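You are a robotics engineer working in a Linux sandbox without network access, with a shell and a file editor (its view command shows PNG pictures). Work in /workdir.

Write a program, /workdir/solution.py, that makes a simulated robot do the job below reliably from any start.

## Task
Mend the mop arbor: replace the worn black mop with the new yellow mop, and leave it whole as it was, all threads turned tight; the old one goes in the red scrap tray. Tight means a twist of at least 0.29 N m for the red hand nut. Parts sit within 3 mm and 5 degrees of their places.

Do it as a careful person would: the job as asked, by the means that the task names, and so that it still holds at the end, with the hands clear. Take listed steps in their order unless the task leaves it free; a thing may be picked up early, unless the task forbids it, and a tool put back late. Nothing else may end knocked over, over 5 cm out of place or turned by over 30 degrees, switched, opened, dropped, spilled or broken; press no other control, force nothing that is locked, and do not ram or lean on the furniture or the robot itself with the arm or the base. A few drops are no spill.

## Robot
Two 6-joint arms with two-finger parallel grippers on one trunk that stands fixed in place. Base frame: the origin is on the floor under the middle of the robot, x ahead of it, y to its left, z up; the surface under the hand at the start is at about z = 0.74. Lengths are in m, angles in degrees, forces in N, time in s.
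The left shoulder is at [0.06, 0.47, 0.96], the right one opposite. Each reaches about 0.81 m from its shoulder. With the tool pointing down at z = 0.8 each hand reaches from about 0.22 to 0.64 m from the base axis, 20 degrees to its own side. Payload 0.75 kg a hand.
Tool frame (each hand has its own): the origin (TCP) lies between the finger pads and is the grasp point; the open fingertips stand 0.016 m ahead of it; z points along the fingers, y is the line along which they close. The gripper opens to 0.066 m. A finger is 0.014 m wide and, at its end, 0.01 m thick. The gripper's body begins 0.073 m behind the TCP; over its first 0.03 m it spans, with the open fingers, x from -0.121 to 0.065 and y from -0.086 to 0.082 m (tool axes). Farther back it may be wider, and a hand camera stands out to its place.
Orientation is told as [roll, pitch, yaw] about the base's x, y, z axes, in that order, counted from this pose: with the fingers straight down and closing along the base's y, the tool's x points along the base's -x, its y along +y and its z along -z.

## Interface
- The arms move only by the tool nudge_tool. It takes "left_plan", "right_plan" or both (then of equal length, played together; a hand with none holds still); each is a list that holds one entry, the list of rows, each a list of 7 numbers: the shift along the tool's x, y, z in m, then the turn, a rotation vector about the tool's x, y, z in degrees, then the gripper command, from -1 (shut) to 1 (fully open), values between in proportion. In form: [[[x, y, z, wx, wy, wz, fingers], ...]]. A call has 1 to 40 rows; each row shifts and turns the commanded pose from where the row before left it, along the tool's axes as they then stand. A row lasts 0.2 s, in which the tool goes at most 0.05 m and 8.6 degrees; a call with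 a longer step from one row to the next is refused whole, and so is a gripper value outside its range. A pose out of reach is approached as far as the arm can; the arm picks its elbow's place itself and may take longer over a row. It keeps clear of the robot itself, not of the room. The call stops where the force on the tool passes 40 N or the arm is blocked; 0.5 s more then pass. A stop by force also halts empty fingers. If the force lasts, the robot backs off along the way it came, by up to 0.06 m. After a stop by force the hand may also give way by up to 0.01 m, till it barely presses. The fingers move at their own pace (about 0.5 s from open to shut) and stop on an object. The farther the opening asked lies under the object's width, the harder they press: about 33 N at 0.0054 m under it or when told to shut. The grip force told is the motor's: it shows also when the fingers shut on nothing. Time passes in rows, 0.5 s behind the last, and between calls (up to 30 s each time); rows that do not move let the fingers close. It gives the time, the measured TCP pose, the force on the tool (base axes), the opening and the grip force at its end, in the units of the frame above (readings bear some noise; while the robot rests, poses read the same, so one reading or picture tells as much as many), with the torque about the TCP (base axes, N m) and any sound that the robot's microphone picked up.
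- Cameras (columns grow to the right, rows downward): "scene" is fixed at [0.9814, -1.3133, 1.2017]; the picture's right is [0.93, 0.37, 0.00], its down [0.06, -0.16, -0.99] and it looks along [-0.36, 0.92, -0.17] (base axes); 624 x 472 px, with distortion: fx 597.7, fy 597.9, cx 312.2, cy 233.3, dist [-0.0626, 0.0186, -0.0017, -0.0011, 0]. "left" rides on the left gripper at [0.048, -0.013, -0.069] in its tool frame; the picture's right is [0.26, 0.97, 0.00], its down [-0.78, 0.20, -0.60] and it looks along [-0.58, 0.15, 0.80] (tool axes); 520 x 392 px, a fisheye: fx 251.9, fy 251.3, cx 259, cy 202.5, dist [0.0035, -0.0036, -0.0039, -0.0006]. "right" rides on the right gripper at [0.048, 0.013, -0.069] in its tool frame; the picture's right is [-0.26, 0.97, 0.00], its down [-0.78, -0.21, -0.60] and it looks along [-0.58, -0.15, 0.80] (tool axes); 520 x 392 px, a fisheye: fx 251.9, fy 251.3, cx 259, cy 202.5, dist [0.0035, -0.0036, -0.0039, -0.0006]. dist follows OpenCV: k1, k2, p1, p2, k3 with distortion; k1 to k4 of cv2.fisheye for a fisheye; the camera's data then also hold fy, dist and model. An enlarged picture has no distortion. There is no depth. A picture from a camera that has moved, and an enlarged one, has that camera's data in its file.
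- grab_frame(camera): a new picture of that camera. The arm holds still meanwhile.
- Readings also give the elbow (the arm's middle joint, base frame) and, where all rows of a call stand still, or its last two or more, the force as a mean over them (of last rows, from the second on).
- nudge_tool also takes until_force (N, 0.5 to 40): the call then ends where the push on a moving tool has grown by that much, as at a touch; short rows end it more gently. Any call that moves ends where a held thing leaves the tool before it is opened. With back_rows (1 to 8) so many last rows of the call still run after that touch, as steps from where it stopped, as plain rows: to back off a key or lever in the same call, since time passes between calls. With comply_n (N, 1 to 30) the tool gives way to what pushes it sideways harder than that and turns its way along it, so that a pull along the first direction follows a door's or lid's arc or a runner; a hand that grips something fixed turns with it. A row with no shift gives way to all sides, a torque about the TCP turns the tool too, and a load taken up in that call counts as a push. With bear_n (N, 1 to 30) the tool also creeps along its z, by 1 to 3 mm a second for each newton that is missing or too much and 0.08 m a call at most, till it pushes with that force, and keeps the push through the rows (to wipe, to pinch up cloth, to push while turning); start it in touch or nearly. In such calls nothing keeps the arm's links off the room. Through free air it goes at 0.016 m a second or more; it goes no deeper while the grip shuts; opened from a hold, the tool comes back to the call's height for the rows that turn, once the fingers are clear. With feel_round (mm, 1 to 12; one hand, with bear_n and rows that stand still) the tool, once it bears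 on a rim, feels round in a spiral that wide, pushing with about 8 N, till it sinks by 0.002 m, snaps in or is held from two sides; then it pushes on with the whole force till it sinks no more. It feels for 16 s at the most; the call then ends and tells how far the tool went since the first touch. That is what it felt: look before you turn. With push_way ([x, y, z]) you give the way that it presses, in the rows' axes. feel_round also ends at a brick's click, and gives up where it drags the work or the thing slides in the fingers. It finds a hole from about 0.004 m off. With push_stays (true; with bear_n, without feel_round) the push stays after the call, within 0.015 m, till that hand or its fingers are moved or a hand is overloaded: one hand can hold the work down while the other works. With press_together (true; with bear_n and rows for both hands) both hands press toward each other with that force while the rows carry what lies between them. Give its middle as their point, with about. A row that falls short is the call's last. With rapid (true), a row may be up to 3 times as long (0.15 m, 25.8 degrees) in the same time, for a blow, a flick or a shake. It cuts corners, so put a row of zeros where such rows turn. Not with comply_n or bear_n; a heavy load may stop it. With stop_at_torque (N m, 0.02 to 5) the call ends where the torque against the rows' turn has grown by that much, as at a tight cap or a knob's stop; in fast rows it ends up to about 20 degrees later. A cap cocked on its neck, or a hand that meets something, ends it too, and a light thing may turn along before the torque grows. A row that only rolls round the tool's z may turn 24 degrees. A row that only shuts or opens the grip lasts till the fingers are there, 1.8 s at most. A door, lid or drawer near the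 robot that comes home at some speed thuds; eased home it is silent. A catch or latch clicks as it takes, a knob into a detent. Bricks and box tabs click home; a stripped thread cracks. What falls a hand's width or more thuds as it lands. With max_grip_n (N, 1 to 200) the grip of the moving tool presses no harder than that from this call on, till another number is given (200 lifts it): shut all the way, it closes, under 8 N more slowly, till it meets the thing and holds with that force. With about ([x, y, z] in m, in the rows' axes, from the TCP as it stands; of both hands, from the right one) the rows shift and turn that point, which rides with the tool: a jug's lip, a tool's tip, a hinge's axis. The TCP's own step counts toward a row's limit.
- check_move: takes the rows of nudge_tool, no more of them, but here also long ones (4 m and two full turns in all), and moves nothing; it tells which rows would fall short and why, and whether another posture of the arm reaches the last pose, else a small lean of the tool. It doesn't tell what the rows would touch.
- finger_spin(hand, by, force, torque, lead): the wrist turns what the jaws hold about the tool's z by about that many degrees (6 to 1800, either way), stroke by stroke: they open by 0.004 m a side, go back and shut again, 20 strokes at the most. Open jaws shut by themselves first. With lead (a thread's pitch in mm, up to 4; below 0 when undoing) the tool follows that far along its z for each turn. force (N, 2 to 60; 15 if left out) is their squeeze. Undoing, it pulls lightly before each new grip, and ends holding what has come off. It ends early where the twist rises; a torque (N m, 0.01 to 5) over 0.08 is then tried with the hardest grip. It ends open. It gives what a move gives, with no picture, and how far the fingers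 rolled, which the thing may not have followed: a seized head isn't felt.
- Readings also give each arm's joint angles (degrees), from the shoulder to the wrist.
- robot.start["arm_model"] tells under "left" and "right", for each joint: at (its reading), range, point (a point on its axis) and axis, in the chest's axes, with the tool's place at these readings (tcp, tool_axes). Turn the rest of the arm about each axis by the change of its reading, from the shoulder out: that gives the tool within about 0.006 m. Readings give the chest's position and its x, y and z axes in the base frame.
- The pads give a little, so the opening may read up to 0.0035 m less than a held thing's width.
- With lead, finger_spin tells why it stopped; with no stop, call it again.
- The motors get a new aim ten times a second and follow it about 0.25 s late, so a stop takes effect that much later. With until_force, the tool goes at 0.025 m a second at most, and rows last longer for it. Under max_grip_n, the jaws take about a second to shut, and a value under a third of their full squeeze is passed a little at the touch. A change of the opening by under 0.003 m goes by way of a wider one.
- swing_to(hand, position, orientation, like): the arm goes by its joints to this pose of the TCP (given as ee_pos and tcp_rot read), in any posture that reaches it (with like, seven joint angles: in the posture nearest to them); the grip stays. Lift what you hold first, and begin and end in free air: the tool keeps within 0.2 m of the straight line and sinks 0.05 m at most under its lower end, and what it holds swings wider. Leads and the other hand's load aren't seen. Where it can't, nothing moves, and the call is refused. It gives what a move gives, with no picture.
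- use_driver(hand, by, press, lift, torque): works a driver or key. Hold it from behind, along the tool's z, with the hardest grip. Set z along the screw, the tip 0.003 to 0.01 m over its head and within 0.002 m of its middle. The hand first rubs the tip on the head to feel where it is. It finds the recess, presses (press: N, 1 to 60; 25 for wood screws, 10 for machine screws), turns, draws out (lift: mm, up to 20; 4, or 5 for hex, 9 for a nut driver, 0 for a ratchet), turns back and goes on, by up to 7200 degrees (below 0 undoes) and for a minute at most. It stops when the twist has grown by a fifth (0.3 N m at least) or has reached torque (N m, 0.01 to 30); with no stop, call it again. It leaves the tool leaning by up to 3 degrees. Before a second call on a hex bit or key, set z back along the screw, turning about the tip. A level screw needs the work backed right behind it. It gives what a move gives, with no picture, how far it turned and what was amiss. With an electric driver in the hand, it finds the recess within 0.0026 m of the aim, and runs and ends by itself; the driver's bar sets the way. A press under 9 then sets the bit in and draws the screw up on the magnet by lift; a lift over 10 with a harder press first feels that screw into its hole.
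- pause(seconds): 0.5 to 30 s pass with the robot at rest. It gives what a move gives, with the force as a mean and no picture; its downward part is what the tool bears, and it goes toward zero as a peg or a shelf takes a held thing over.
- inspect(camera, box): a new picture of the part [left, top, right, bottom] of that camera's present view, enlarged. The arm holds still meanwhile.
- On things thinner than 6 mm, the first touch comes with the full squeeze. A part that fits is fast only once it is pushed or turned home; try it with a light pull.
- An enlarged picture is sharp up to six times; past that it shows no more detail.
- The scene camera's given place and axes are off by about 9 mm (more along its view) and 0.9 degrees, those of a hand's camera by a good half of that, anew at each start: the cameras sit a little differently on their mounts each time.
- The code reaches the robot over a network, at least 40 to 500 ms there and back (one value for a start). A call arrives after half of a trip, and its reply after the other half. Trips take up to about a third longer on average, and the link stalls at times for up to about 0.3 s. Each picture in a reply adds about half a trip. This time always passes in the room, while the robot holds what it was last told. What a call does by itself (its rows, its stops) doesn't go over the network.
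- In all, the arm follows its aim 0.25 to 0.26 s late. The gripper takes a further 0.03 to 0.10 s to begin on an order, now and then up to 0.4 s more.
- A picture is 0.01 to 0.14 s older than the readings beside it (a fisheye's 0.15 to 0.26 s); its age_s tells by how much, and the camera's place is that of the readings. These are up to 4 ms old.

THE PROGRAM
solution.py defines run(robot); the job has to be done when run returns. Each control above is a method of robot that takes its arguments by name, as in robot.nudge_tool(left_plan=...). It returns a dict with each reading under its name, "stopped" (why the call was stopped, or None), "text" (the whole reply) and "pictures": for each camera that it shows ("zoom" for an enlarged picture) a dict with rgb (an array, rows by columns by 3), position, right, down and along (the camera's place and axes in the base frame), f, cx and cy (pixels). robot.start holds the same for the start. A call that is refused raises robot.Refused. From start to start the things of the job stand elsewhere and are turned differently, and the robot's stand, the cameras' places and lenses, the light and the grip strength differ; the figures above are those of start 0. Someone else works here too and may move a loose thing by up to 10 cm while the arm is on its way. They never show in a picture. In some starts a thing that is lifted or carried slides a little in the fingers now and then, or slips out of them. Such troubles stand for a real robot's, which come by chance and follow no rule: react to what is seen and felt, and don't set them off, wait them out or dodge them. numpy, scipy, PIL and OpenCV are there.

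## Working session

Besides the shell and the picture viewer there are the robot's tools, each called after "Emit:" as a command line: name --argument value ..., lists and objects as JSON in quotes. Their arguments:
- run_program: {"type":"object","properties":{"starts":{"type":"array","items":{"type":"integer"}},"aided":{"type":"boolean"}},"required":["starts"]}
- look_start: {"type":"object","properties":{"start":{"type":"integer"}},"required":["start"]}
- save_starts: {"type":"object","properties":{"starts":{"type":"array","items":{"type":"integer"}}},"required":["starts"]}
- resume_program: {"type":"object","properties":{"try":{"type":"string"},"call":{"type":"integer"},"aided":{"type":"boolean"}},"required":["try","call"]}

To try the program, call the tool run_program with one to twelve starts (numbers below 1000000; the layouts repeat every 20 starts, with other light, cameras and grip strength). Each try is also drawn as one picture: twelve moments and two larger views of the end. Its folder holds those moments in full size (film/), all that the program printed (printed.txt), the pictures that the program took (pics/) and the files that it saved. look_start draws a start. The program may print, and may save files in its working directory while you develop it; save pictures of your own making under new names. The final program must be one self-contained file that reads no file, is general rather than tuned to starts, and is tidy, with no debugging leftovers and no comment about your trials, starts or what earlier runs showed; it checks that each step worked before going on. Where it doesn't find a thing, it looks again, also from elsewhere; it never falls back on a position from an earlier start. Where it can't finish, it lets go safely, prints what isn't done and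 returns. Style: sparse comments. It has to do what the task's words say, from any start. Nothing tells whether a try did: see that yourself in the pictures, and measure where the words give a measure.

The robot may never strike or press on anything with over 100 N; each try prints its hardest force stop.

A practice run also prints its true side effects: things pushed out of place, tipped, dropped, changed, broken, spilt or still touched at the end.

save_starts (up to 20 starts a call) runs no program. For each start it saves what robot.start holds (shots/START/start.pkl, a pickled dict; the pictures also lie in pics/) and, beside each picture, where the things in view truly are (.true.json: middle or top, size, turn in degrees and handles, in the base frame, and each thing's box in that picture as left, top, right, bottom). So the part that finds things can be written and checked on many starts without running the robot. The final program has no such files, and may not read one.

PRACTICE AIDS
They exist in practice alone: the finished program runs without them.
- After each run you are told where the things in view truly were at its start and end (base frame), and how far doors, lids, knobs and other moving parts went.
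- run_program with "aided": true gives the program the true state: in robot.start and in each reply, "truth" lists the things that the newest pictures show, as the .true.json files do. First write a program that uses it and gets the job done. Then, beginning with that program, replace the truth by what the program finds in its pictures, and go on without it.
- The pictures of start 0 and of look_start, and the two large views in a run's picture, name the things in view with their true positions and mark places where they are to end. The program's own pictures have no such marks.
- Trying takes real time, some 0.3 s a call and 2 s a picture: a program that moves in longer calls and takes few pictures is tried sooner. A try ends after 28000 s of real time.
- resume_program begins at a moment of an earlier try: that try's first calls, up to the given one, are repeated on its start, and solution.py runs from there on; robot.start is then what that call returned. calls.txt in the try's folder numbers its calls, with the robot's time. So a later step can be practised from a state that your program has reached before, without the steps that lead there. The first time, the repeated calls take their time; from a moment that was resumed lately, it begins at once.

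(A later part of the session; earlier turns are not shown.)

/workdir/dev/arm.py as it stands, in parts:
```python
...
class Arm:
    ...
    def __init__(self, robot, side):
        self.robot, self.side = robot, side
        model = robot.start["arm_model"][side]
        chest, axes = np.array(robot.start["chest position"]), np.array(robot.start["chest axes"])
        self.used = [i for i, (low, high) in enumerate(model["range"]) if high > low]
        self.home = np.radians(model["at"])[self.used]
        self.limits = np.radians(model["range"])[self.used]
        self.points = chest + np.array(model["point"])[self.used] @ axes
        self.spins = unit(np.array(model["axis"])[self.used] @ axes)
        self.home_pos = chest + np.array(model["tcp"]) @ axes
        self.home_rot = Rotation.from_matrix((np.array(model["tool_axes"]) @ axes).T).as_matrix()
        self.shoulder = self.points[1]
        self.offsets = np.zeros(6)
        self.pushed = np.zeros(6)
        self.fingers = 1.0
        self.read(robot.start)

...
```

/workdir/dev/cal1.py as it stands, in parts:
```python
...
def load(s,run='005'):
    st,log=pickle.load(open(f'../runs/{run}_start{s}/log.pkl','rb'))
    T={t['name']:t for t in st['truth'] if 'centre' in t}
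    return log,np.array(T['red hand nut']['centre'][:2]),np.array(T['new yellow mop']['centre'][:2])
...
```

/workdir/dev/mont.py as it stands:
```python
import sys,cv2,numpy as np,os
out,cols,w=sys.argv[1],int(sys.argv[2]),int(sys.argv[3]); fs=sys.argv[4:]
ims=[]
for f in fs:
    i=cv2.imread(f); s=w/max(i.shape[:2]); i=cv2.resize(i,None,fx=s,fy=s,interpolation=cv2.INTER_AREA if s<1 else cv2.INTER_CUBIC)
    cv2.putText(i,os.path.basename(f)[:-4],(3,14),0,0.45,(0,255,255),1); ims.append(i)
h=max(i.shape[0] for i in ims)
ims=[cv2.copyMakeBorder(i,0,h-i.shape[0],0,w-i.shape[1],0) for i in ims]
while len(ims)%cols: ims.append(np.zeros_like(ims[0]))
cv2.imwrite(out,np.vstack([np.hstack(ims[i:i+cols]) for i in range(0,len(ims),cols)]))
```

View /workdir/pics/a.png

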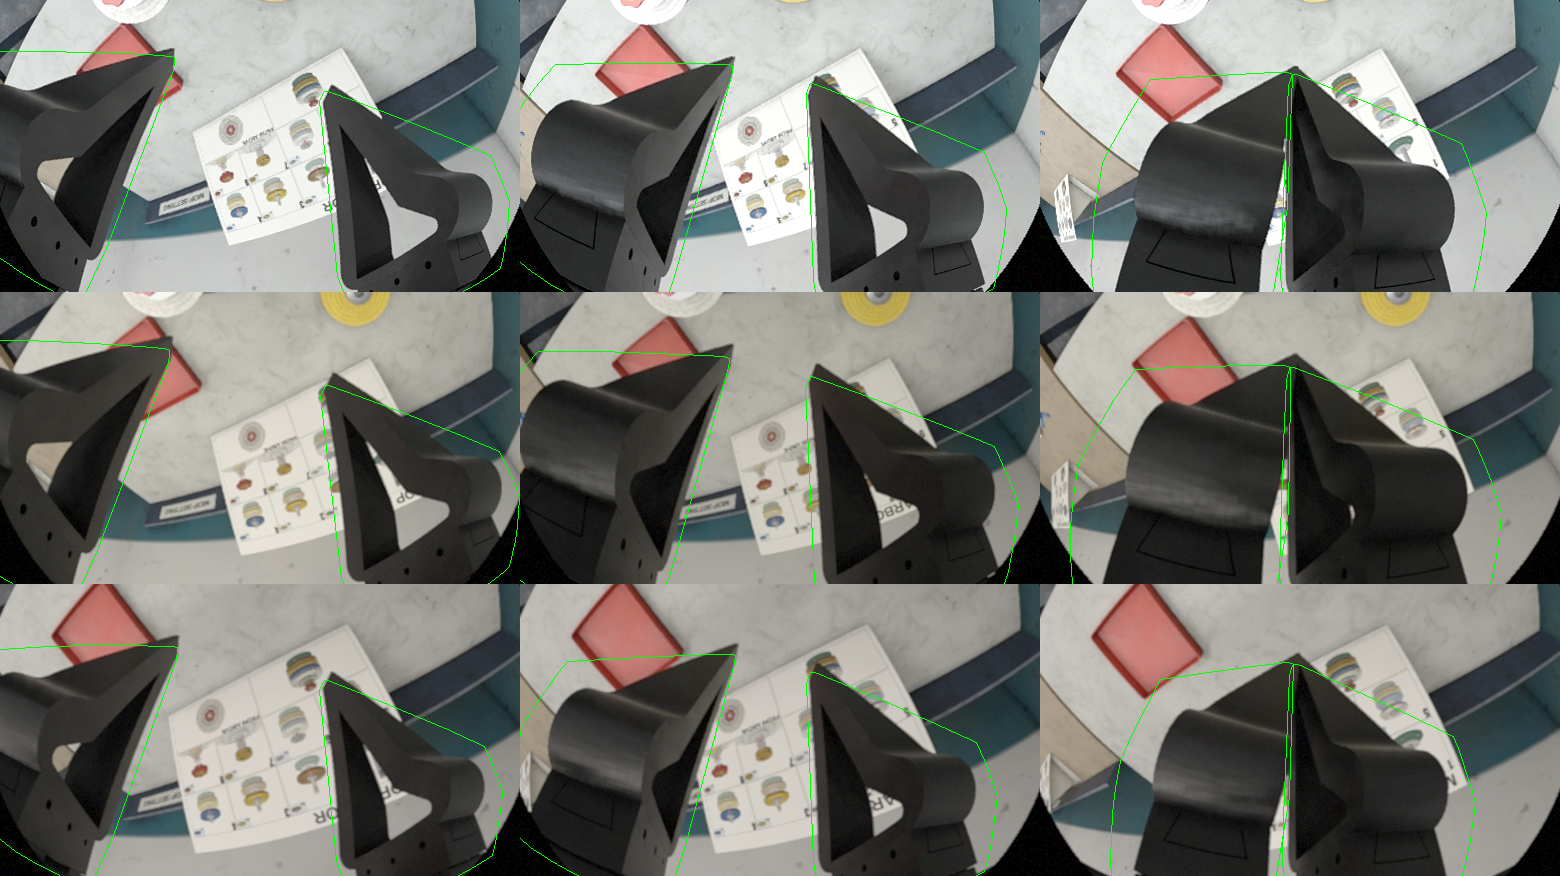

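```bash
cd /workdir/dev; cat > p0_head.py <<'E'
"""Replace the worn mop on a polishing arbor, using the left arm and its hand camera."""
from dataclasses import dataclass

import cv2
import numpy as np
from scipy.optimize import least_squares
from scipy.spatial.transform import Rotation

X, Y, Z = np.eye(3)
DOWN = np.diag([-1.0, 1.0, -1.0])
TABLE = 0.74
FULL_GAP = 0.066
TIP = 0.016
JOINT_LAG = np.radians([0.22, 0.45, 0.33, 0.2, 0.17, 0.3])
FINGER = np.array([[-0.004, -0.001, 0.018], [0.007, -0.001, 0.018], [0.007, 0.005, 0.018], [-0.004, 0.005, 0.018],
                   [-0.023, 0.004, -0.055], [0.022, 0.004, -0.055], [0.028, 0.008, -0.045], [0.028, 0.027, -0.045],
                   [-0.023, 0.028, -0.055], [0.02, 0.006, -0.075], [0.02, 0.028, -0.075], [-0.02, 0.006, -0.075]])


@dataclass(frozen=True)
class Part:
    """A round part. Heights count from its foot; a rim is (radius, top, bottom)."""
    name: str
    colour: str
    band: tuple
    rims: tuple
    height: float
    grip_width: float
    grip_level: float

    @property
    def radius(self):
        return max(self.rims[0][0], self.grip_width / 2)


def mop(colour):
    rims = ((0.0697, 0.012, 0.0), (0.0247, 0.022, 0.012), (0.011, 0.022, 0.022))
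    return Part(colour + " mop", colour, (0.032, 0.064, 0.012), rims, 0.022, 0.05, 0.014)


BROWN, BLACK, BLUE, WHITE, YELLOW = map(mop, ("brown", "black", "blue", "white", "yellow"))
FLANGE = Part("clamp flange", "steel", (0.025, 0.038, 0.004),
              ((0.04, 0.004, 0.0), (0.022, 0.012, 0.004), (0.011, 0.012, 0.012)), 0.012, 0.044, 0.0055)
COLLAR = Part("collar", "brass", (0.012, 0.017, 0.012), ((0.018, 0.012, 0.0), (0.011, 0.012, 0.012)), 0.012, 0.036, 0.003)
NUT = Part("hand nut", "red", (0.016, 0.023, 0.018), ((0.014, 0.018, 0.018),), 0.018, 0.052, 0.005)


class Trouble(Exception):
    """A step did not work out."""


def turn(vector):
    return Rotation.from_rotvec(vector).as_matrix()


def turn_of(matrix):
    return Rotation.from_matrix(matrix).as_rotvec()


def norm(v):
    return np.linalg.norm(v, axis=-1)


def unit(v):
    return v / np.maximum(norm(v), 1e-12)[..., None]


def at(xy, z):
    return np.array([xy[0], xy[1], z])


def angle(a, b):
    return np.degrees(np.arccos(np.clip(unit(a) @ unit(b), -1, 1)))


def hand_axes(yaw, lean=0.0):
    """Fingers down, yawed; a positive lean swings the fingertips away from the camera's side."""
    return turn(Z * np.radians(yaw)) @ turn(-Y * np.radians(lean)) @ DOWN


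E
cat > p1_arm.py <<'E'
class Arm:
    """One arm. Its pose is the reading corrected by the joint offsets that the camera finds."""

    def __init__(self, robot, side):
        self.robot, self.side = robot, side
        model = robot.start["arm_model"][side]
        chest, axes = np.array(robot.start["chest position"]), np.array(robot.start["chest axes"])
        self.used = [i for i, (low, high) in enumerate(model["range"]) if high > low]
        self.home = np.radians(model["at"])[self.used]
        self.limits = np.radians(model["range"])[self.used]
        self.points = chest + np.array(model["point"])[self.used] @ axes
        self.spins = unit(np.array(model["axis"])[self.used] @ axes)
        self.home_pos = chest + np.array(model["tcp"]) @ axes
        self.home_rot = Rotation.from_matrix((np.array(model["tool_axes"]) @ axes).T).as_matrix()
        self.shoulder = self.points[1]
        self.offsets = np.zeros(6)
        self.pushed = np.zeros(6)
        self.fingers = 1.0
        self.read(robot.start)

    def forward(self, joints):
        """The tool's place, its axes and the Jacobian."""
        rot, shift, spins, points = np.eye(3), np.zeros(3), [], []
        for step, spin, point in zip(turn(self.spins * (joints - self.home)[:, None]), self.spins, self.points):
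            spins.append(rot @ spin)
            points.append(rot @ point + shift)
            shift, rot = shift + rot @ (point - step @ point), rot @ step
        pos = rot @ self.home_pos + shift
        return pos, rot @ self.home_rot, np.vstack([np.cross(spins, pos - np.array(points)).T, np.transpose(spins)])

    def inverse(self, pos, rot, joints):
        """The joint angles for a pose, or None where it is out of reach."""
        for _ in range(40):
            p, r, jacobian = self.forward(joints)
            miss = np.r_[pos - p, turn_of(rot @ r.T)]
            if norm(miss) < 1e-6:
                return joints
            step = np.linalg.solve(jacobian.T @ jacobian + 1e-7 * np.eye(6), jacobian.T @ miss)
            joints = joints + step * min(1.0, 0.3 / abs(step).max())
        return None

    def read(self, reply):
        side = self.side
        self.reply = reply
        self.read_pos = np.array(reply[side + "_ee_pos"])
        self.read_rot = Rotation.from_euler("xyz", reply[side + "_tcp_rot"], degrees=True).as_matrix() @ DOWN
        coarse = np.radians(reply[side + "_joint angles"])[self.used]
        fine = self.inverse(self.read_pos, self.read_rot, coarse)
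        self.joints = coarse if fine is None or abs(fine - coarse).max() > 0.02 else fine
        self.gap = reply[side + "_finger_gap"]
        self.force = np.array(reply.get(side + "_mean force", reply[side + "_force"]))
        self.pos, self.rot, _ = self.forward(self.joints + self.offsets)
        return reply

    def send(self, rows, **options):
        for first in range(0, len(rows), 40):
            plan = [[float(v) for v in row] + [self.fingers] for row in rows[first:first + 40]]
            reply = self.read(self.robot.nudge_tool(**{self.side + "_plan": [plan]}, **options))
            if reply["stopped"]:
                self.pushed[:] = 0
                break
        return reply

    def rows_through(self, path):
        """Rows for a list of joint angles, with each joint's friction lag led in advance."""
        joints, rows = self.joints, []
        p, r, _ = self.forward(joints + self.pushed * JOINT_LAG)
        for goal in path:
            self.pushed = np.clip(self.pushed + (goal - joints) / np.radians(0.08), -1, 1)
            joints = goal
            p_next, r_next, _ = self.forward(joints + self.pushed * JOINT_LAG)
            rows.append(np.r_[r.T @ (p_next - p), np.degrees(turn_of(r.T @ r_next))])
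            p, r = p_next, r_next
        return rows

    def line(self, pos, rot, stride):
        swing = turn_of(self.rot.T @ rot)
        count = int(max(1, np.ceil(norm(pos - self.pos) / stride), np.ceil(np.degrees(norm(swing)) / 6.0)))
        joints, path = self.joints + self.offsets, []
        for share in np.arange(1, count + 1) / count:
            joints = self.inverse(self.pos + share * (pos - self.pos), self.rot @ turn(share * swing), joints)
            if joints is None:
                raise Trouble("a pose is out of reach")
            path.append(joints - self.offsets)
        return path

    def move(self, pos, rot=None, stride=0.025, **options):
        return self.send(self.rows_through(self.line(pos, self.rot if rot is None else rot, stride)), **options)

    def settle(self, pos, rot, point=TIP * Z, within=0.0008, height=0.0015, tries=8):
        """Brings a point of the tool home, moving as few of the sticky joints as it can."""
        goal = pos + rot @ point
        for _ in range(tries):
            lever = self.rot @ point
            miss = np.r_[goal - self.pos - lever, turn_of(rot @ self.rot.T)]
            scale = np.array([within, within, height, 0.014, 0.014, 0.05])
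            if max(norm(miss[:2]) / within, abs(miss[2]) / height, norm(miss[3:5]) / 0.016) < 1:
                return True
            jacobian = self.forward(self.joints + self.offsets)[2]
            jacobian[:3] += np.cross(jacobian[3:].T, lever).T
            best = None
            for choice in range(1, 64):
                free = (choice >> np.arange(6)) % 2 == 1
                step = np.zeros(6)
                step[free] = np.linalg.lstsq(jacobian[:, free] / scale[:, None], miss / scale, rcond=None)[0]
                slop = JOINT_SLOP * free * np.where(step * self.pushed > 0, 1.0, 1.6)
                cost = (((jacobian @ step - miss) / scale) ** 2).sum() + ((jacobian * slop / scale[:, None]) ** 2).sum()
                if best is None or cost < best[0]:
                    best = cost, step
            self.send(self.rows_through([self.joints + best[1]]) + [np.zeros(6)])
        return False

    def grip(self, gap, **options):
        self.fingers = float(np.clip(2 * gap / FULL_GAP - 1, -1, 1))
        return self.send([np.zeros(6)] * 2, **options)


E
sed -i 's/^FINGER = /JOINT_SLOP = np.radians([0.06, 0.14, 0.12, 0.2, 0.08, 0.1])\nFINGER = /' p0_head.py
cat > p2_view.py <<'E'
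class View:
    """A picture of the hand camera, with the arm's joint angles when it was taken."""

    def __init__(self, picture, arm):
        self.rgb, self.joints, self.gap = picture["rgb"], arm.joints.copy(), arm.gap
        self.focal = np.array([picture["f"], picture.get("fy", picture["f"])])
        self.middle = np.array([picture["cx"], picture["cy"]])
        self.fisheye = picture["dist"] if picture.get("model") == "fisheye" else None
        axes = np.stack([picture["right"], picture["down"], picture["along"]], 1)
        self.mount_pos = arm.read_rot.T @ (picture["position"] - arm.read_pos)
        self.mount_rot = arm.read_rot.T @ Rotation.from_matrix(axes).as_matrix()
        self.smooth = cv2.GaussianBlur(self.rgb.astype(np.float32), (0, 0), 0.7)

    def place(self, arm, offsets, mount):
        self.tool_pos, self.tool_rot, _ = arm.forward(self.joints + offsets)
        self.pos = self.tool_pos + self.tool_rot @ (self.mount_pos + mount[:3])
        self.rot = self.tool_rot @ turn(mount[3:]) @ self.mount_rot

    def mask(self, margin=3):
        """Marks the pixels that show neither a finger nor the lens's border."""
        clear = np.zeros(self.rgb.shape[:2], np.float32)
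        clear[2:-2, 2:-2] = 1
        if self.fisheye is not None:
            rows, columns = np.indices(clear.shape)
            clear[np.hypot(columns - self.middle[0], rows - self.middle[1]) > 0.485 * clear.shape[1]] = 0
        for side in (1, -1):
            corners = (FINGER + [0, self.gap / 2, 0]) * [1, side, 1]
            if self.fisheye is None:
                corners = corners[corners[:, 2] > -0.056]
            edges = corners[:, None, None] + (corners[None, :, None] - corners[:, None, None]) * np.linspace(0, 1, 6)[:, None]
            pixels = self.project(edges.reshape(-1, 3) @ self.tool_rot.T + self.tool_pos)
            cv2.fillConvexPoly(clear, cv2.convexHull(np.clip(pixels, -9000, 9000).astype(np.int32)), 0)
        self.clear = cv2.erode(clear, np.ones((2 * margin + 1, 2 * margin + 1)))

    def bend(self, theta):
        return theta * (1 + sum(k * theta ** (2 * i + 2) for i, k in enumerate(self.fisheye)))

    def project(self, points):
        local = (points - self.pos) @ self.rot
        if self.fisheye is None:
            return local[..., :2] / np.maximum(local[..., 2:], 1e-3) * self.focal + self.middle
        theta = np.minimum(np.arctan2(norm(local[..., :2]), local[..., 2]), 1.5)
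        return unit(local[..., :2]) * self.bend(theta)[..., None] * self.focal + self.middle

    def sight(self, pixels):
        """Directions in the camera's own axes."""
        flat = (pixels - self.middle) / self.focal
        if self.fisheye is None:
            return unit(np.concatenate([flat, np.ones_like(flat[..., :1])], -1))
        theta = norm(flat)
        for _ in range(5):
            theta = theta + norm(flat) - self.bend(theta)
        return np.concatenate([unit(flat) * np.sin(theta)[..., None], np.cos(theta)[..., None]], -1)

    def sample(self, pixels):
        pixels = pixels.astype(np.float32)
        return (cv2.remap(self.smooth, pixels, None, cv2.INTER_LINEAR),
                cv2.remap(self.clear, pixels, None, cv2.INTER_LINEAR) > 0.99)

    def from_above(self, grid, z):
        """The picture laid out on a level plane, and which of its cells are seen."""
        return self.sample(self.project(np.dstack([grid, np.full(grid.shape[:2], z)])))


def make_grid(low, high, cell):
    return np.stack(np.meshgrid(np.arange(low[0], high[0], cell), np.arange(low[1], high[1], cell), indexing="ij"), -1)


def colour_share(rgb, colour):
    """How well each pixel has that colour, from 0 to 1. The table's colour is (1, 1, 1)."""
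    r, g, b = np.moveaxis(rgb + 0.02, -1, 0)
    top, low = np.maximum(np.maximum(r, g), b), np.minimum(np.minimum(r, g), b)

    def over(value, limit, width):
        return np.clip((value - limit) / width + 0.5, 0, 1)

    if colour == "red":
        return over(1 - g / r, 0.25, 0.2) * over(b / g, 0.68, 0.2) * over(r, 0.3, 0.1)
    if colour == "yellow":
        return over(1 - b / g, 0.35, 0.2) * over(g / r, 0.7, 0.08) * over(r, 0.5, 0.2)
    if colour == "brass":
        return over(1 - b / g, 0.2, 0.2) * over(g / r, 0.55, 0.1) * over(r / g, 0.97, 0.05)
    if colour == "brown":
        return over(1 - b / g, 0.3, 0.2) * over(r / g, 1.4, 0.15) * over(r, 0.25, 0.1)
    if colour == "blue":
        return over(1 - r / b, 0.35, 0.2) * over(b, 0.3, 0.1)
    if colour == "black":
        return over(-top, -0.4, 0.15) * over(low / top, 0.5, 0.2)
    grey = over(low / top, 0.7, 0.15)
    return grey * over(low, 0.6, 0.2) if colour == "white" else grey


def ring_kernel(inner, outer, cell):
    reach = int(outer / cell) + 2
    offsets = np.stack(np.mgrid[-reach:reach + 1, -reach:reach + 1], -1) * cell
    r = norm(offsets)
    kernel = np.clip(np.minimum(r - inner, outer - r) / cell + 0.5, 0, 1)
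    return (kernel / kernel.sum()).astype(np.float32), np.arctan2(offsets[..., 1], offsets[..., 0]).astype(np.float32)


def spread(image, kernel):
    return cv2.filter2D(image.astype(np.float32), -1, kernel, borderType=cv2.BORDER_CONSTANT)


def colour_map(view, part, grid, foot, white):
    """How much each cell looks like the middle of a ring of the part's colour."""
    cell = grid[1, 0, 0] - grid[0, 0, 0]
    inner, outer, level = part.band
    rgb, seen = view.from_above(grid, foot + level)
    share = colour_share(rgb / white, part.colour) * seen

    def mean(low, high, least):
        kernel = ring_kernel(low, high, cell)[0]
        return spread(share, kernel) / np.maximum(spread(seen, kernel), least)

    score = mean(inner, outer, 0.6)
    if part.colour not in ("white", "steel"):
        score -= mean(part.radius * 1.2, part.radius * 1.2 + 0.012, 0.2) + 0.5 * mean(-1, inner * 0.5, 0.2)
    return score


def rim_map(view, part, grid, foot):
    """How much each cell looks like the middle of the part's rims."""
    cell = grid[1, 0, 0] - grid[0, 0, 0]
    score = 0
    for radius, level, _ in part.rims:
        rgb, seen = view.from_above(grid, foot + level)
        seen = cv2.erode(seen.astype(np.float32), np.ones((3, 3)))
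        rgb = np.log(rgb + 20)
        dx, dy = cv2.Sobel(rgb, -1, 0, 1), cv2.Sobel(rgb, -1, 1, 0)
        strength = (dx * dx + dy * dy).sum(2) + 0.25
        kernel, way = ring_kernel(radius - cell, radius + cell, cell)
        along = spread(seen * (dx * dx - dy * dy).sum(2) / strength, kernel * np.cos(2 * way))
        across = spread(seen * 2 * (dx * dy).sum(2) / strength, kernel * np.sin(2 * way))
        score = score + (along + across) / np.maximum(spread(seen, kernel), 0.5)
    return score / len(part.rims)


def rim_points(view, foot, up, rim):
    """Points of a rim's outline, with their outward directions and heights."""
    radius, top, bottom = rim
    turns = np.linspace(0, 2 * np.pi, 72, endpoint=False)[:, None]
    first = unit(np.cross(Y, up))
    out = np.cos(turns) * first + np.sin(turns) * np.cross(up, first)
    level = np.where(out @ (view.pos - foot) > radius, bottom, top)
    return foot + radius * out + level[:, None] * up, out, level


def rim_edges(view, part, foot, up, reach):
    """The edges near the part's rims: sight lines, each with its rim's radius, height and number."""
    found, total = [], 0
    for number, rim in enumerate(part.rims):
        points, out, level = rim_points(view, foot, up, rim)
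        pixels = view.project(points)
        tangent = unit(view.project(points + 1e-4 * np.cross(up, out)) - pixels)
        normal = tangent[:, ::-1] * [1, -1]
        width = np.clip(reach * view.focal[0] / norm(foot - view.pos), 2.0, 14.0)
        steps = np.arange(-width - 1, width + 1.01, 0.5)
        profile, seen = view.sample(pixels[:, None] + steps[:, None] * normal[:, None])
        slope = norm(profile[:, 2:] - profile[:, :-2])
        peak = slope[:, 1:-1].argmax(1) + 1
        before, top, after = (slope[np.arange(len(peak)), peak + i] for i in (-1, 0, 1))
        shift = steps[peak + 1] + 0.25 * (before - after) / np.minimum(before - 2 * top + after, -1e-3)
        good = seen.all(1) & (top > 2.5) & (top >= before) & (top >= after)
        total += seen.all(1).sum()
        sight = view.sight(pixels + shift[:, None] * normal)
        found.append(np.c_[sight, np.full(len(level), rim[0]), level, np.full(len(level), number)][good])
    return np.vstack(found), total


def rim_misses(view, edges, foot, up):
    """How far each sight line passes from its rim, in pixels."""
    lines = edges[:, :3] @ view.rot.T
    fall = lines @ up
    far = ((foot - view.pos) @ up + edges[:, 4]) / fall
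    out = view.pos + far[:, None] * lines - foot - edges[:, 4:5] * up
    slant = np.hypot(1, (unit(out) * lines).sum(1) / fall)
    return (norm(out) - edges[:, 3]) / (far * slant) * view.focal[0]


@dataclass
class Fit:
    foot: np.ndarray
    up: np.ndarray
    share: float
    count: int

    @property
    def good(self):
        return self.share > 0.5 and self.count > 25


def fit_part(view, part, foot, up=Z, reach=0.003, rise=0.002, tilt=1e-4):
    """Fits the part's rims to the picture; rise and tilt say how far its height and axis may be off."""
    first = unit(np.cross(Y, up))
    basis = np.array([first, np.cross(up, first), up])
    pivot = part.rims[-1][1]

    def pose(x):
        axis = unit(up + tilt * x[3:] @ basis[:2])
        return foot + pivot * (up - axis) + (x[:3] * [0.01, 0.01, rise]) @ basis, axis

    x = np.zeros(5)
    for width in (reach, reach / 2, 0.0008, 0.0005):
        edges, total = rim_edges(view, part, *pose(x), width)
        if len(edges) < 12:
            return Fit(foot, up, 0.0, 0)
        x = least_squares(lambda v: np.r_[rim_misses(view, edges, *pose(v)), np.repeat(v, 8) * 0.25], x,
                          loss="cauchy", f_scale=0.5 if width < reach else 1.5, max_nfev=25).x
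    limit = max(0.8, 0.0005 * view.focal[0] / norm(foot - view.pos))
    count = int((abs(rim_misses(view, edges, *pose(x))) < limit).sum())
    return Fit(*pose(x), count / max(total, 1), count)


E
cat > tb.py <<'E'
import pickle,types,sys
src=''.join(open(f'/workdir/dev/{n}.py').read() for n in ['p0_head','p1_arm','p2_view'])
exec(src)
np.set_printoptions(precision=4, suppress=True, linewidth=170)
def fake(st): return types.SimpleNamespace(start=st)
def old(s):
    st,log=pickle.load(open(f'/workdir/runs/005_start{s}/log.pkl','rb')); arm=Arm(fake(st),'left'); V=[]
    for o in log[5:]:
        arm.read(o); v=View(o['pictures']['left'],arm); v.place(arm,np.zeros(6),np.zeros(6)); v.mask(10); V.append(v)
    T={t['name']:np.array(t['centre']) for t in st['truth'] if 'centre' in t}
    return arm,V,T
def white_of(v):
    rgb,seen=v.from_above(make_grid([0.25,0.1],[0.55,0.5],0.005),TABLE); return np.median(rgb[seen],0)
E
cat > t1.py <<'E'
from tb import *
import json,time
for s in range(20):
    st=pickle.load(open(f'../shots/{s}/start.pkl','rb')); arm=Arm(fake(st),'left'); v=View(st['pictures']['left'],arm); v.place(arm,np.zeros(6),np.zeros(6)); v.mask(10)
    T={t['name']:np.array(t['centre']) for t in json.load(open(f'../shots/{s}/pics/000_left.true.json'))['things'] if 'centre' in t}
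    w=white_of(v); g=make_grid([0.1,-0.15],[0.7,0.7],0.003); o=''
    for part,foot,n in [(YELLOW,TABLE,'new yellow mop'),(NUT,0.882,'red hand nut')]:
        m=colour_map(v,part,g,foot,w); k=np.unravel_index(m.argmax(),m.shape); m2=m[norm(g-g[k])>0.06].max()
        o+=' %s %.2f next %.2f err %s'%(part.name,m[k],m2,((g[k]-T[n][:2])*1000).round(0))
    print(s,w.round(0),o)
E
time python3 t1.py
```

```text
0 [144. 138. 124.]  yellow mop 1.00 next 0.13 err [14.  5.] hand nut 0.90 next 0.50 err [2. 3.]
1 [180. 171. 155.]  yellow mop 1.00 next 0.13 err [ 4. 12.] hand nut 0.94 next 0.20 err [-7.  6.]
2 [154. 150. 140.]  yellow mop 1.00 next 0.19 err [ 8. -5.] hand nut 0.91 next 0.61 err [14.  9.]
3 [145. 141. 126.]  yellow mop 1.00 next 0.19 err [15. -5.] hand nut 0.38 next 0.32 err [113.  46.]
4 [142. 145. 137.]  yellow mop 1.00 next 0.20 err [0. 0.] hand nut 0.61 next 0.35 err [-4. -5.]
5 [169. 163. 149.]  yellow mop 1.00 next 0.20 err [-12.  -9.] hand nut 0.57 next 0.40 err [-13.  -9.]
6 [150. 152. 141.]  yellow mop 1.00 next 0.19 err [18. 12.] hand nut 0.59 next 0.58 err [98. 60.]
7 [178. 172. 160.]  yellow mop 1.00 next 0.15 err [10.  2.] hand nut 0.89 next 0.51 err [5. 3.]
8 [194. 197. 189.]  yellow mop 1.00 next 0.20 err [-18. -35.] hand nut 0.89 next 0.25 err [ -4. -24.]
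9 [160. 147. 128.]  yellow mop 1.00 next 0.13 err [-26. -19.] hand nut 0.90 next 0.45 err [-10. -12.]
10 [146. 139. 126.]  yellow mop 1.00 next 0.13 err [  6. -34.] hand nut 0.93 next 0.28 err [ -7. -27.]
11 [153. 149. 139.]  yellow mop 0.75 next 0.22 err [-10. -28.] hand nut 0.20 next 0.19 err [329. 187.]
12 [179. 169. 152.]  yellow mop 1.00 next 0.13 err [ -9. -22.] hand nut 0.93 next 0.22 err [ -4. -12.]
13 [141. 142. 136.]  yellow mop 1.00 next 0.13 err [ 6. 20.] hand nut 0.87 next 0.17 err [ 5. 10.]
14 [171. 163. 148.]  yellow mop 1.00 next 0.16 err [-32.   7.] hand nut 0.91 next 0.18 err [-19.  15.]
15 [204. 199. 183.]  yellow mop 1.00 next 0.13 err [-18.  -5.] hand nut 0.89 next 0.36 err [-22.  -3.]
16 [140. 145. 141.]  yellow mop 1.00 next 0.19 err [-28. -27.] hand nut 0.33 next 0.30 err [338. 210.]
17 [190. 178. 164.]  yellow mop 1.00 next 0.13 err [-19.   1.] hand nut 0.88 next 0.23 err [-22.   3.]
18 [145. 149. 140.]  yellow mop 1.00 next 0.18 err [ 6. -2.] hand nut 0.92 next 0.55 err [5. 4.]
19 [155. 143. 128.]  yellow mop 1.00 next 0.13 err [-5. -3.] hand nut 0.88 next 0.23 err [ 2. -3.]
real	0m3.822s
user	0m3.571s
sys	0m0.242s
```

```bash
cd /workdir/dev; python3 - <<'E'
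s=open('p2_view.py').read()
s=s.replace("score -= mean(part.radius * 1.2, part.radius * 1.2 + 0.012, 0.2) + 0.5 * mean(-1, inner * 0.5, 0.2)","score -= 2 * mean(part.radius * 1.25, part.radius * 1.25 + 0.012, 0.2) + mean(-1, inner * 0.5, 0.2)")
open('p2_view.py','w').write(s)
s=open('p0_head.py').read()
s=s.replace('''0.018, 0.052, 0.005)
''','''0.018, 0.052, 0.005)
STACK = (BROWN, BLACK, BLUE, WHITE, FLANGE, COLLAR, NUT)
SEAT = dict(zip(STACK, 0.03 + np.cumsum([0.0] + [part.height for part in STACK[:-1]])))
SEAT[YELLOW] = SEAT[BLACK]
SHAFT_TOP = SEAT[NUT] + 0.02
TOP_MOP = Part("top mop", "white", WHITE.band, WHITE.rims[:1], 0.022, 0.05, 0.014)
''')
open('p0_head.py','w').write(s)
E
cat > p3_cal.py <<'E'
def table_colour(view):
    rgb, seen = view.from_above(make_grid(*WORK_AREA, 0.006), TABLE)
    rgb = rgb[seen]
    rgb = rgb[(rgb.min(1) > 0.7 * rgb.max(1)) & (rgb.min(1) > 70)]
    return np.median(rgb, 0) if len(rgb) > 50 else np.full(3, 160.0)


def spot(view, part, foot, least=0.65):
    """The rough place of a coloured part, or None."""
    grid = make_grid(*WORK_AREA, 0.002)
    score = colour_map(view, part, grid, foot, table_colour(view))
    if score.max() < least:
        return None
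    near = norm(grid - grid[np.unravel_index(score.argmax(), score.shape)]) < 0.02
    return grid[near & (score > score.max() - 0.04)].mean(0)


def calibrate(arm, views):
    """Finds the joint offsets, the camera's mount, the table's height and the arbor's and new mop's places."""
    spreads = np.r_[np.radians([0.01, 2, 2, 2, 2, 2]), np.full(3, 0.005), np.radians([0.5, 0.5, 0.5]), 0.005]

    def apply(x):
        values = x[:13] * spreads
        for view in views:
            view.place(arm, values[:6], values[6:12])
        table = TABLE + values[12]
        arbor, new = x[13:15] / 100, x[15:17] / 100
        return {NUT: at(arbor, table + SEAT[NUT]), TOP_MOP: at(arbor, table + SEAT[WHITE]), YELLOW: at(new, table)}

    apply(np.zeros(17))
    sights, places = [], {NUT: [], YELLOW: []}
    for view in views:
        view.mask(10)
        for part, foot in ((NUT, TABLE + SEAT[NUT]), (YELLOW, TABLE)):
            place = spot(view, part, foot)
            if place is not None:
                places[part].append(place)
                sights.append((view, part, view.sight(view.project(at(place, foot + part.band[2])))))
    if len(places[NUT]) < 4 or len(places[YELLOW]) < 2:
        raise Trouble("the arbor and the new mop were not seen well enough")

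    def rough(x):
        feet = apply(x)
        misses = [(unit(feet[part] + part.band[2] * Z - view.pos) - view.rot @ sight) * 100 for view, part, sight in sights]
        return np.r_[np.concatenate(misses), x[:13] * 0.5]

    x = np.r_[np.zeros(13), np.median(places[NUT], 0) * 100, np.median(places[YELLOW], 0) * 100]
    for scale in (3.0, 0.7):
        x = least_squares(rough, x, loss="cauchy", f_scale=scale, max_nfev=30).x

    def fine(x):
        feet = apply(x)
        misses = [rim_misses(view, edges, feet[part], Z) for view, part, edges in rims]
        return np.r_[np.concatenate(misses), np.repeat(x[:13], 16) * 0.25]

    rims = []
    for part, foot in apply(x).items():
        for view in views:
            view.mask()
            fit = fit_part(view, part, foot, reach=0.005, rise=0.004, tilt=0.01)
            if fit.good and norm(fit.foot - foot) < 0.012:
                rims.append((view, part, rim_edges(view, part, fit.foot, fit.up, 0.0005)[0]))
    if len(rims) < 10:
        raise Trouble("the arbor and the new mop were not seen well enough")
    for scale in (2.0, 0.5):
        x = least_squares(fine, x, loss="cauchy", f_scale=scale, max_nfev=20).x
    if np.median(abs(fine(x))) > 0.8:
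        raise Trouble("the pictures do not agree with each other")
    values, feet = x[:13] * spreads, apply(x)
    note("calibrated", len(sights), len(rims), np.median(abs(fine(x))), np.degrees(values[:6]), values[6:9] * 1000, np.degrees(values[9:12]), feet[NUT], feet[YELLOW])
    return values[:6], values[6:12], feet[YELLOW][2], feet[NUT][:2], feet[YELLOW][:2]


E
sed -i 's/^FULL_GAP = /WORK_AREA = ((0.12, -0.15), (0.75, 0.72))\nFULL_GAP = /' p0_head.py
sed -i "s/'p2_view'\]/'p2_view','p3_cal']/" tb.py; echo "note=print" >> tb.py
cat > t2.py <<'E'
from tb import *
import time
for s in [8,0,3]:
    arm,V,T=old(s); z=pickle.load(open(f'z{s}.pkl','rb'))[2]
    for idx in [list(range(33)),[0,2,10,11,15,16,17,18,21],[1,4,9,12,14,16,17,18,22]]:
        t=time.time(); off,mount,tab,A,Yw=calibrate(arm,[V[i] for i in idx])
        v=V[15]; v.place(arm,off,mount); v.mask(); f=fit_part(v,NUT,at(A,tab+SEAT[NUT]))
        loc=v.tool_rot.T@(f.foot-v.tool_pos)
        print('   >> up in tool',np.degrees(v.tool_rot.T@Z)[:2].round(2),'nut in tool',(loc*1000).round(1),round(f.share,2),'t',round(time.time()-t,1))
E
OMP_NUM_THREADS=1 python3 t2.py
```

```text
calibrated 42 53 0.21810428696574924 [ 0.      0.5818 -0.0525 -4.8618  0.3287 -0.5754] [ 7.1215  1.6463 -3.2652] [-0.1271 -0.1596  0.0195] [0.3539 0.1371 0.881 ] [0.305  0.3562 0.739 ]
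   >> up in tool [0.59 5.01] nut in tool [  2.9 -10.9  69.4] 1.0 t 25.2
calibrated 12 15 0.18756258652568428 [ 0.      0.6375 -0.2505 -4.8304  0.5368 -0.5415] [ 7.3343  1.4413 -3.8027] [-0.1504 -0.1808 -0.0022] [0.3536 0.1369 0.8822] [0.3046 0.3561 0.7402]
   >> up in tool [0.65 4.99] nut in tool [  3.1 -11.   68.9] 1.0 t 5.3
calibrated 12 17 0.18324909534392939 [-0.      0.6548 -0.1972 -4.9248  0.3609 -0.606 ] [ 7.3896  1.3948 -3.3784] [-0.1902 -0.1724  0.0074] [0.3544 0.1369 0.8812] [0.3057 0.3563 0.7392]
   >> up in tool [0.55 5.08] nut in tool [  3.2 -11.   69.3] 1.0 t 6.4
calibrated 40 48 0.24505333478755378 [-0.      0.2176 -0.2096  0.8764 -0.5757  1.4577] [ 3.2017  1.5719 -2.1832] [-0.5119  0.777  -0.0939] [0.3475 0.1237 0.8815] [0.3045 0.4429 0.7395]
   >> up in tool [-0.74 -0.77] nut in tool [ 2.2  3.5 70.9] 1.0 t 21.2
calibrated 11 13 0.20421029350760753 [ 0.      0.3139 -0.2341  0.8394 -0.6392  1.4355] [ 3.1798  1.6043 -2.4082] [-0.5248  0.7765 -0.0851] [0.3479 0.1235 0.881 ] [0.3053 0.443  0.739 ]
   >> up in tool [-0.73 -0.74] nut in tool [ 2.2  3.5 70.7] 1.0 t 6.1
calibrated 10 11 0.18796215694222554 [ 0.      0.2735 -0.3796  0.7989 -0.5016  1.3797] [ 2.9981  1.6092 -2.8572] [-0.516   0.8519 -0.0976] [0.3482 0.1235 0.8824] [0.3054 0.4434 0.7404]
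   >> up in tool [-0.78 -0.7 ] nut in tool [ 2.2  3.5 70.3] 1.0 t 5.5
calibrated 43 55 0.2548504990345388 [ 0.     -0.0257  0.2248 -0.0499  1.6861 -0.1464] [ 9.5181  0.2547 -4.9972] [-0.0827 -0.3454 -0.0389] [0.3395 0.1767 0.8818] [0.3094 0.4018 0.7398]
   >> up in tool [1.38 0.41] nut in tool [-3.1 -6.2 72.7] 1.0 t 23.3
calibrated 11 13 0.21414622063577657 [-0.      0.0554  0.1227  0.0341  1.7468 -0.0812] [ 9.547  -0.1435 -5.2352] [-0.1611 -0.3342 -0.011 ] [0.3392 0.1762 0.882 ] [0.3091 0.4011 0.74  ]
   >> up in tool [1.42 0.33] nut in tool [-3.1 -6.5 72.5] 1.0 t 5.4
calibrated 13 16 0.23139964805311164 [-0.      0.0468  0.1137 -0.0701  1.7167 -0.1806] [ 9.4766  0.1553 -5.0555] [-0.1049 -0.3139 -0.0084] [0.3399 0.1764 0.8818] [0.3099 0.4018 0.7398]
   >> up in tool [1.38 0.43] nut in tool [-3.1 -6.3 72.8] 1.0 t 5.0<string>:240: RuntimeWarning: overflow encountered in multiply
<string>:240: RuntimeWarning: overflow encountered in power
<string>:240: RuntimeWarning: invalid value encountered in add
<string>:240: RuntimeWarning: overflow encountered in square
<string>:257: RuntimeWarning: invalid value encountered in sin
<string>:257: RuntimeWarning: invalid value encountered in cos
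```

```bash
cd /workdir/dev; python3 - <<'E'
s=open('p2_view.py').read()
s=s.replace("""        theta = norm(flat)
        for _ in range(5):
            theta = theta + norm(flat) - self.bend(theta)
""","""        theta = bent = np.minimum(norm(flat), 1.3)
        for _ in range(5):
            theta = theta + bent - self.bend(theta)
""")
open('p2_view.py','w').write(s)
E
cat > dbg.py <<'E'
import pickle
np.set_printoptions(precision=4, suppress=True, linewidth=200)
LOG=open('out.txt','w',buffering=1)
def note(*a):
    print(*[round(float(x),4) if isinstance(x,(float,np.floating)) else x for x in a],file=LOG)
E
cat > e5.py <<'E'
class Job:
    def __init__(self, robot):
        self.robot = robot
        self.arm = Arm(robot, "left")
        self.mount = np.zeros(6)
        self.table = TABLE

    def yaw_at(self, xy):
        """The hand's yaw at which its wrist is not rolled."""
        way = np.asarray(xy)[:2] - self.arm.shoulder[:2]
        return np.degrees(np.arctan2(way[1], way[0]))

    def look(self):
        self.arm.send([np.zeros(6)])
        view = View(self.robot.grab_frame(camera="left")["pictures"]["left"], self.arm)
        view.place(self.arm, self.arm.offsets, self.mount)
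        view.mask()
        return view

    def look_from(self, xy, z, roll=0.0, lean=0.0):
        self.arm.move(at(xy, z), hand_axes(self.yaw_at(xy) + roll, lean), 0.035)
        return self.look()

    def zoom(self, view, point, radius):
        pixel = view.project(point)
        half = np.clip(radius * view.focal[0] / norm(point - view.pos), 30, 150)
        pixel = np.clip(pixel, half, np.array(view.rgb.shape[1::-1]) - half)
        box = [int(v) for v in np.r_[pixel - half, pixel + half]]
        close = View(self.robot.inspect(camera="left", box=box)["pictures"]["zoom"], self.arm)
        close.place(self.arm, self.arm.offsets, self.mount)
        close.mask()
        return close

    def survey(self):
        other = Arm(self.robot, "right")
        other.move(at(other.shoulder[:2] + [0.27, 0.17], 1.08), hand_axes(30), 0.035)
        views = [self.look_from((0.36,0.30),1.08,20,-8), self.look_from((0.40,0.22),1.05,20,-15)]
        A=[p for p in (spot(v,NUT,TABLE+SEAT[NUT]) for v in views) if p is not None][-1]
        Yw=[p for p in (spot(v,YELLOW,TABLE) for v in views) if p is not None][0]
        views += [self.look_from(Yw,1.0,0,-10), self.look_from((A+Yw)/2,1.03,50,0)]
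        for z,roll,lean in [(1.02,110,0),(0.98,55,0),(0.98,-70,0),(0.98,0,15),(0.98,0,-18),(0.96,0,0)]:
            views.append(self.look_from(A,z,roll,lean))
        self.arm.offsets,self.mount,self.table,self.axis,self.new=calibrate(self.arm,views)
        self.arm.read(self.arm.reply)

    def say(self,t,text=False):
        a=self.arm; note(t,'t',a.reply['time'],'pos',a.pos,'z',np.degrees(a.rot[:2,2]).round(1),'F',a.force,'M',a.reply['left_moment'],'gap',a.gap,a.reply['left_grip_force'],'q6',np.degrees(a.joints[5]).round(0),a.reply['stopped'])
        if text: note('   ',[l for l in a.reply['text'].split('\n') if not l.startswith(('left_','right_','chest','time'))])
    def truth(self,name):
        r=self.robot.grab_frame(camera='left')
        note('   truth',[(t['name'],t['centre'],t['yaw'],t['tilt']) for t in r['truth'] if name in t['name'] and 'centre' in t])

def run(robot):
    j=Job(robot); j.survey(); a=j.arm
    R=hand_axes(j.yaw_at(j.axis))
    note('settled',a.settle(at(j.axis,j.table+SHAFT_TOP+0.03),R)); j.say('over')
    v=j.look(); f=fit_part(v,NUT,at(j.axis,j.table+SEAT[NUT])); note(f)
    c=j.zoom(v,f.foot+0.018*Z,0.04); f2=fit_part(c,NUT,f.foot); note(f2)
    pickle.dump((vars(v),vars(c),f,f2),open('nut.pkl','wb'))
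    j.axis=f.foot[:2]
    for g in (0.066,0.033,0):
        a.grip(g); v=j.look(); c=j.zoom(v,a.pos+TIP*a.rot[:,2],0.045 if g>0.05 else 0.025); pickle.dump((vars(v),vars(c)),open(f'tip{g}.pkl','wb'))
    a.grip(0.066)
    P=f.foot+(0.004+TIP)*Z
    a.move(P,R,0.008); j.say('down'); note('settled',a.settle(P,R)); j.say('down')
    a.grip(0,max_grip_n=15); j.say('gripped',1); j.truth('nut')
    for by in (-90,-270,-360):
        a.read(robot.finger_spin(hand='left',by=by,lead=-2.5,force=25,torque=1.0)); j.say('spin',1); j.truth('nut')
E
cat p0_head.py dbg.py p1_arm.py p2_view.py p3_cal.py e5.py > ../solution.py
```

```text
(no output)
```

Emit:
run_program --starts '[8]' --aided true

```text
start 8: the program crashed; ended at 45 s after 35 calls; force stops 0; side effects: none; picture: runs/008_start8/film.png
truly, at the start (base frame, m): brown arbor mop middle [0.347, 0.126, 0.781], turned -45.0 degrees; new yellow mop middle [0.304, 0.347, 0.751], turned 31.0 degrees; blue arbor mop middle [0.347, 0.126, 0.825], turned -45.0 degrees; white arbor mop middle [0.347, 0.126, 0.847], turned -45.0 degrees; steel clamp flange middle [0.347, 0.126, 0.864], turned -45.0 degrees; brass collar middle [0.347, 0.126, 0.876], turned -45.0 degrees; red hand nut middle [0.347, 0.126, 0.891], turned -45.0 degrees; worn black mop middle [0.347, 0.126, 0.803], turned -45.0 degrees; red scrap tray top [0.587, 0.084, 0.744], turned -45.0 degrees; red scrap tray middle [0.587, 0.084, 0.755], turned -45.0 degrees
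truly, at the end (base frame, m): brown arbor mop middle [0.347, 0.126, 0.781], turned -45.0 degrees; new yellow mop middle [0.304, 0.347, 0.751], turned 31.0 degrees; blue arbor mop middle [0.347, 0.126, 0.825], turned -45.0 degrees; white arbor mop middle [0.347, 0.126, 0.847], turned -45.0 degrees; steel clamp flange middle [0.347, 0.126, 0.864], turned -45.0 degrees; brass collar middle [0.347, 0.126, 0.876], turned -45.0 degrees; red hand nut middle [0.347, 0.126, 0.891], turned -45.0 degrees; worn black mop middle [0.347, 0.126, 0.803], turned -45.0 degrees; red scrap tray top [0.587, 0.084, 0.744], turned -45.0 degrees; red scrap tray middle [0.587, 0.084, 0.755], turned -45.0 degrees
Traceback (most recent call last):
  File "solution.py", line 555, in run
    pickle.dump((vars(v),vars(c),f,f2),open('nut.pkl','wb'))
    ~~~~~~~~~~~^^^^^^^^^^^^^^^^^^^^^^^^^^^^^^^^^^^^^^^^^^^^^
_pickle.PicklingError: Can't pickle <class '<run_path>.Fit'>: import of module '<run_path>' failed
```

```bash
cd /workdir; d=$(ls -d runs/* | tail -1); cat $d/out.txt; python3 dev/mont.py pics/a.png 3 520 $d/pics/*zoom.png $(ls $d/pics/*left.png | tail -4 | sed -n '1p;4p')
```

```text
calibrated 16 16 0.1838 [ 0.      0.7366  0.0089 -4.8428  0.1468 -0.6197] [ 6.9205  1.4281 -3.0017] [-0.1799 -0.1256 -0.0012] [0.3541 0.1368 0.8792] [0.3052 0.3561 0.7372]
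settled True
over t 43.9 pos [0.3538 0.1372 0.9302] z [ 0.  -0.1] F [ 8.3 -8.8  0.3] M [0.11, 0.0, -0.12] gap 0.0659 0.0 q6 1.0 None
Fit(foot=array([0.355 , 0.1363, 0.8772]), up=array([0., 0., 1.]), share=np.float64(0.9583333333333334), count=69)
Fit(foot=array([0.3556, 0.1362, 0.8769]), up=array([0., 0., 1.]), share=np.float64(1.0), count=72)
```

View /workdir/pics/a.png

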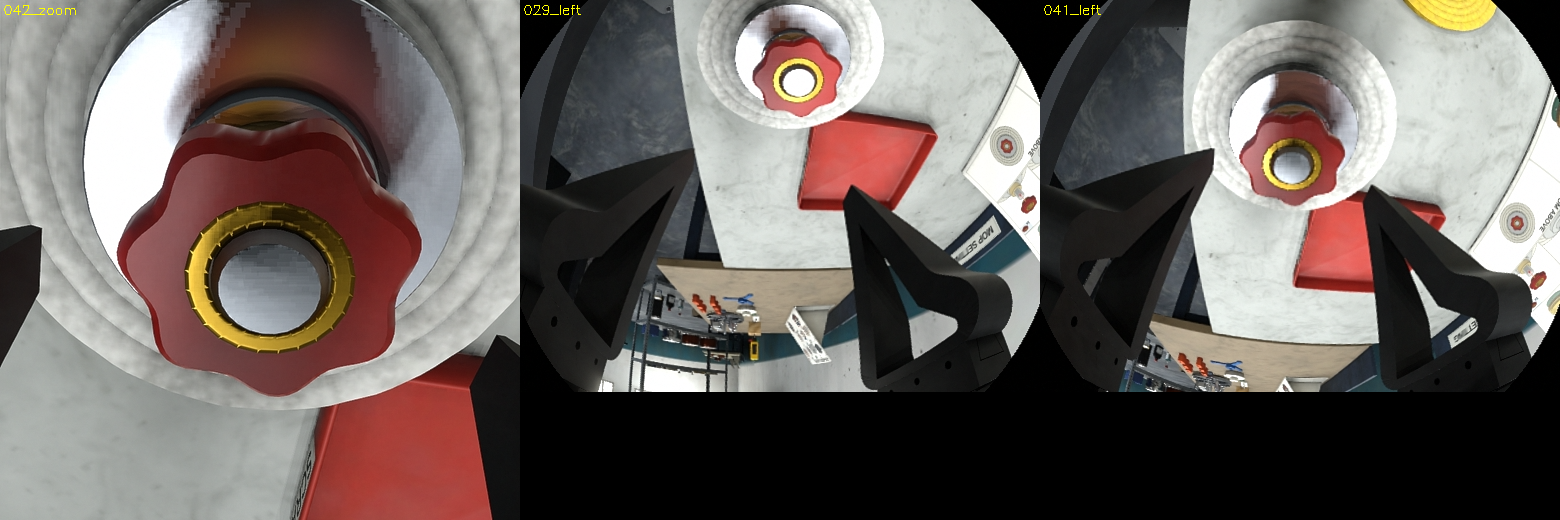

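```bash
cd /workdir/dev; sed -i 's/pickle.dump((vars(v),vars(c),f,f2)/pickle.dump((vars(v),vars(c),vars(f),vars(f2))/' e5.py; cat p0_head.py dbg.py p1_arm.py p2_view.py p3_cal.py e5.py > ../solution.py
```

```text
(no output)
```

Emit:
run_program --starts '[8]' --aided true

```text
start 8: the program crashed; ended at 42 s after 32 calls; force stops 0; side effects: none; picture: runs/009_start8/film.png
truly, at the start (base frame, m): brown arbor mop middle [0.347, 0.126, 0.781], turned -45.0 degrees; new yellow mop middle [0.304, 0.347, 0.751], turned 31.0 degrees; blue arbor mop middle [0.347, 0.126, 0.825], turned -45.0 degrees; white arbor mop middle [0.347, 0.126, 0.847], turned -45.0 degrees; steel clamp flange middle [0.347, 0.126, 0.864], turned -45.0 degrees; brass collar middle [0.347, 0.126, 0.876], turned -45.0 degrees; red hand nut middle [0.347, 0.126, 0.891], turned -45.0 degrees; worn black mop middle [0.347, 0.126, 0.803], turned -45.0 degrees; red scrap tray top [0.587, 0.084, 0.744], turned -45.0 degrees; red scrap tray middle [0.587, 0.084, 0.755], turned -45.0 degrees
truly, at the end (base frame, m): brown arbor mop middle [0.347, 0.126, 0.781], turned -45.0 degrees; new yellow mop middle [0.304, 0.347, 0.751], turned 31.0 degrees; blue arbor mop middle [0.347, 0.126, 0.825], turned -45.0 degrees; white arbor mop middle [0.347, 0.126, 0.847], turned -45.0 degrees; steel clamp flange middle [0.347, 0.126, 0.864], turned -45.0 degrees; brass collar middle [0.347, 0.126, 0.876], turned -45.0 degrees; red hand nut middle [0.347, 0.126, 0.891], turned -45.0 degrees; worn black mop middle [0.347, 0.126, 0.803], turned -45.0 degrees; red scrap tray top [0.587, 0.084, 0.744], turned -45.0 degrees; red scrap tray middle [0.587, 0.084, 0.755],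 turned -45.0 degrees
Traceback (most recent call last):
  File "solution.py", line 552, in run
    note('settled',a.settle(at(j.axis,j.table+SHAFT_TOP+0.03),R)); j.say('over')
                   ~~~~~~~~^^^^^^^^^^^^^^^^^^^^^^^^^^^^^^^^^^^^^
  File "solution.py", line 202, in settle
    self.send(self.rows_through([self.joints + best[1]]) + [np.zeros(6)])
    ~~~~~~~~~^^^^^^^^^^^^^^^^^^^^^^^^^^^^^^^^^^^^^^^^^^^^^^^^^^^^^^^^^^^^
  File "solution.py", line 150, in send
    reply = self.read(self.robot.nudge_tool(**{self.side + "_plan": [plan]}, **options))
                      ~~~~~~~~~~~~~~~~~~~~~^^^^^^^^^^^^^^^^^^^^^^^^^^^^^^^^^^^^^^^^^^^^
Refused: row 1 steps farther than a row can; nothing moved
```

```bash
cd /workdir; d=$(ls -d runs/* | tail -1); cat $d/out.txt; python3 dev/mont.py pics/a.png 3 520 $(ls $d/pics/*zoom.png | tail -3) $(ls $d/pics/*left.png | tail -4 | sed -n '1p;2p;4p')
```

```text
calibrated 16 16 0.1754 [-0.      0.6617  0.0809 -4.8442  0.1319 -0.6104] [ 6.7603  1.4528 -3.1362] [-0.1762 -0.1014  0.0127] [0.354  0.1369 0.8795] [0.3051 0.3562 0.7375]ls: cannot access 'runs/009_start8/pics/*zoom.png': No such file or directory
```

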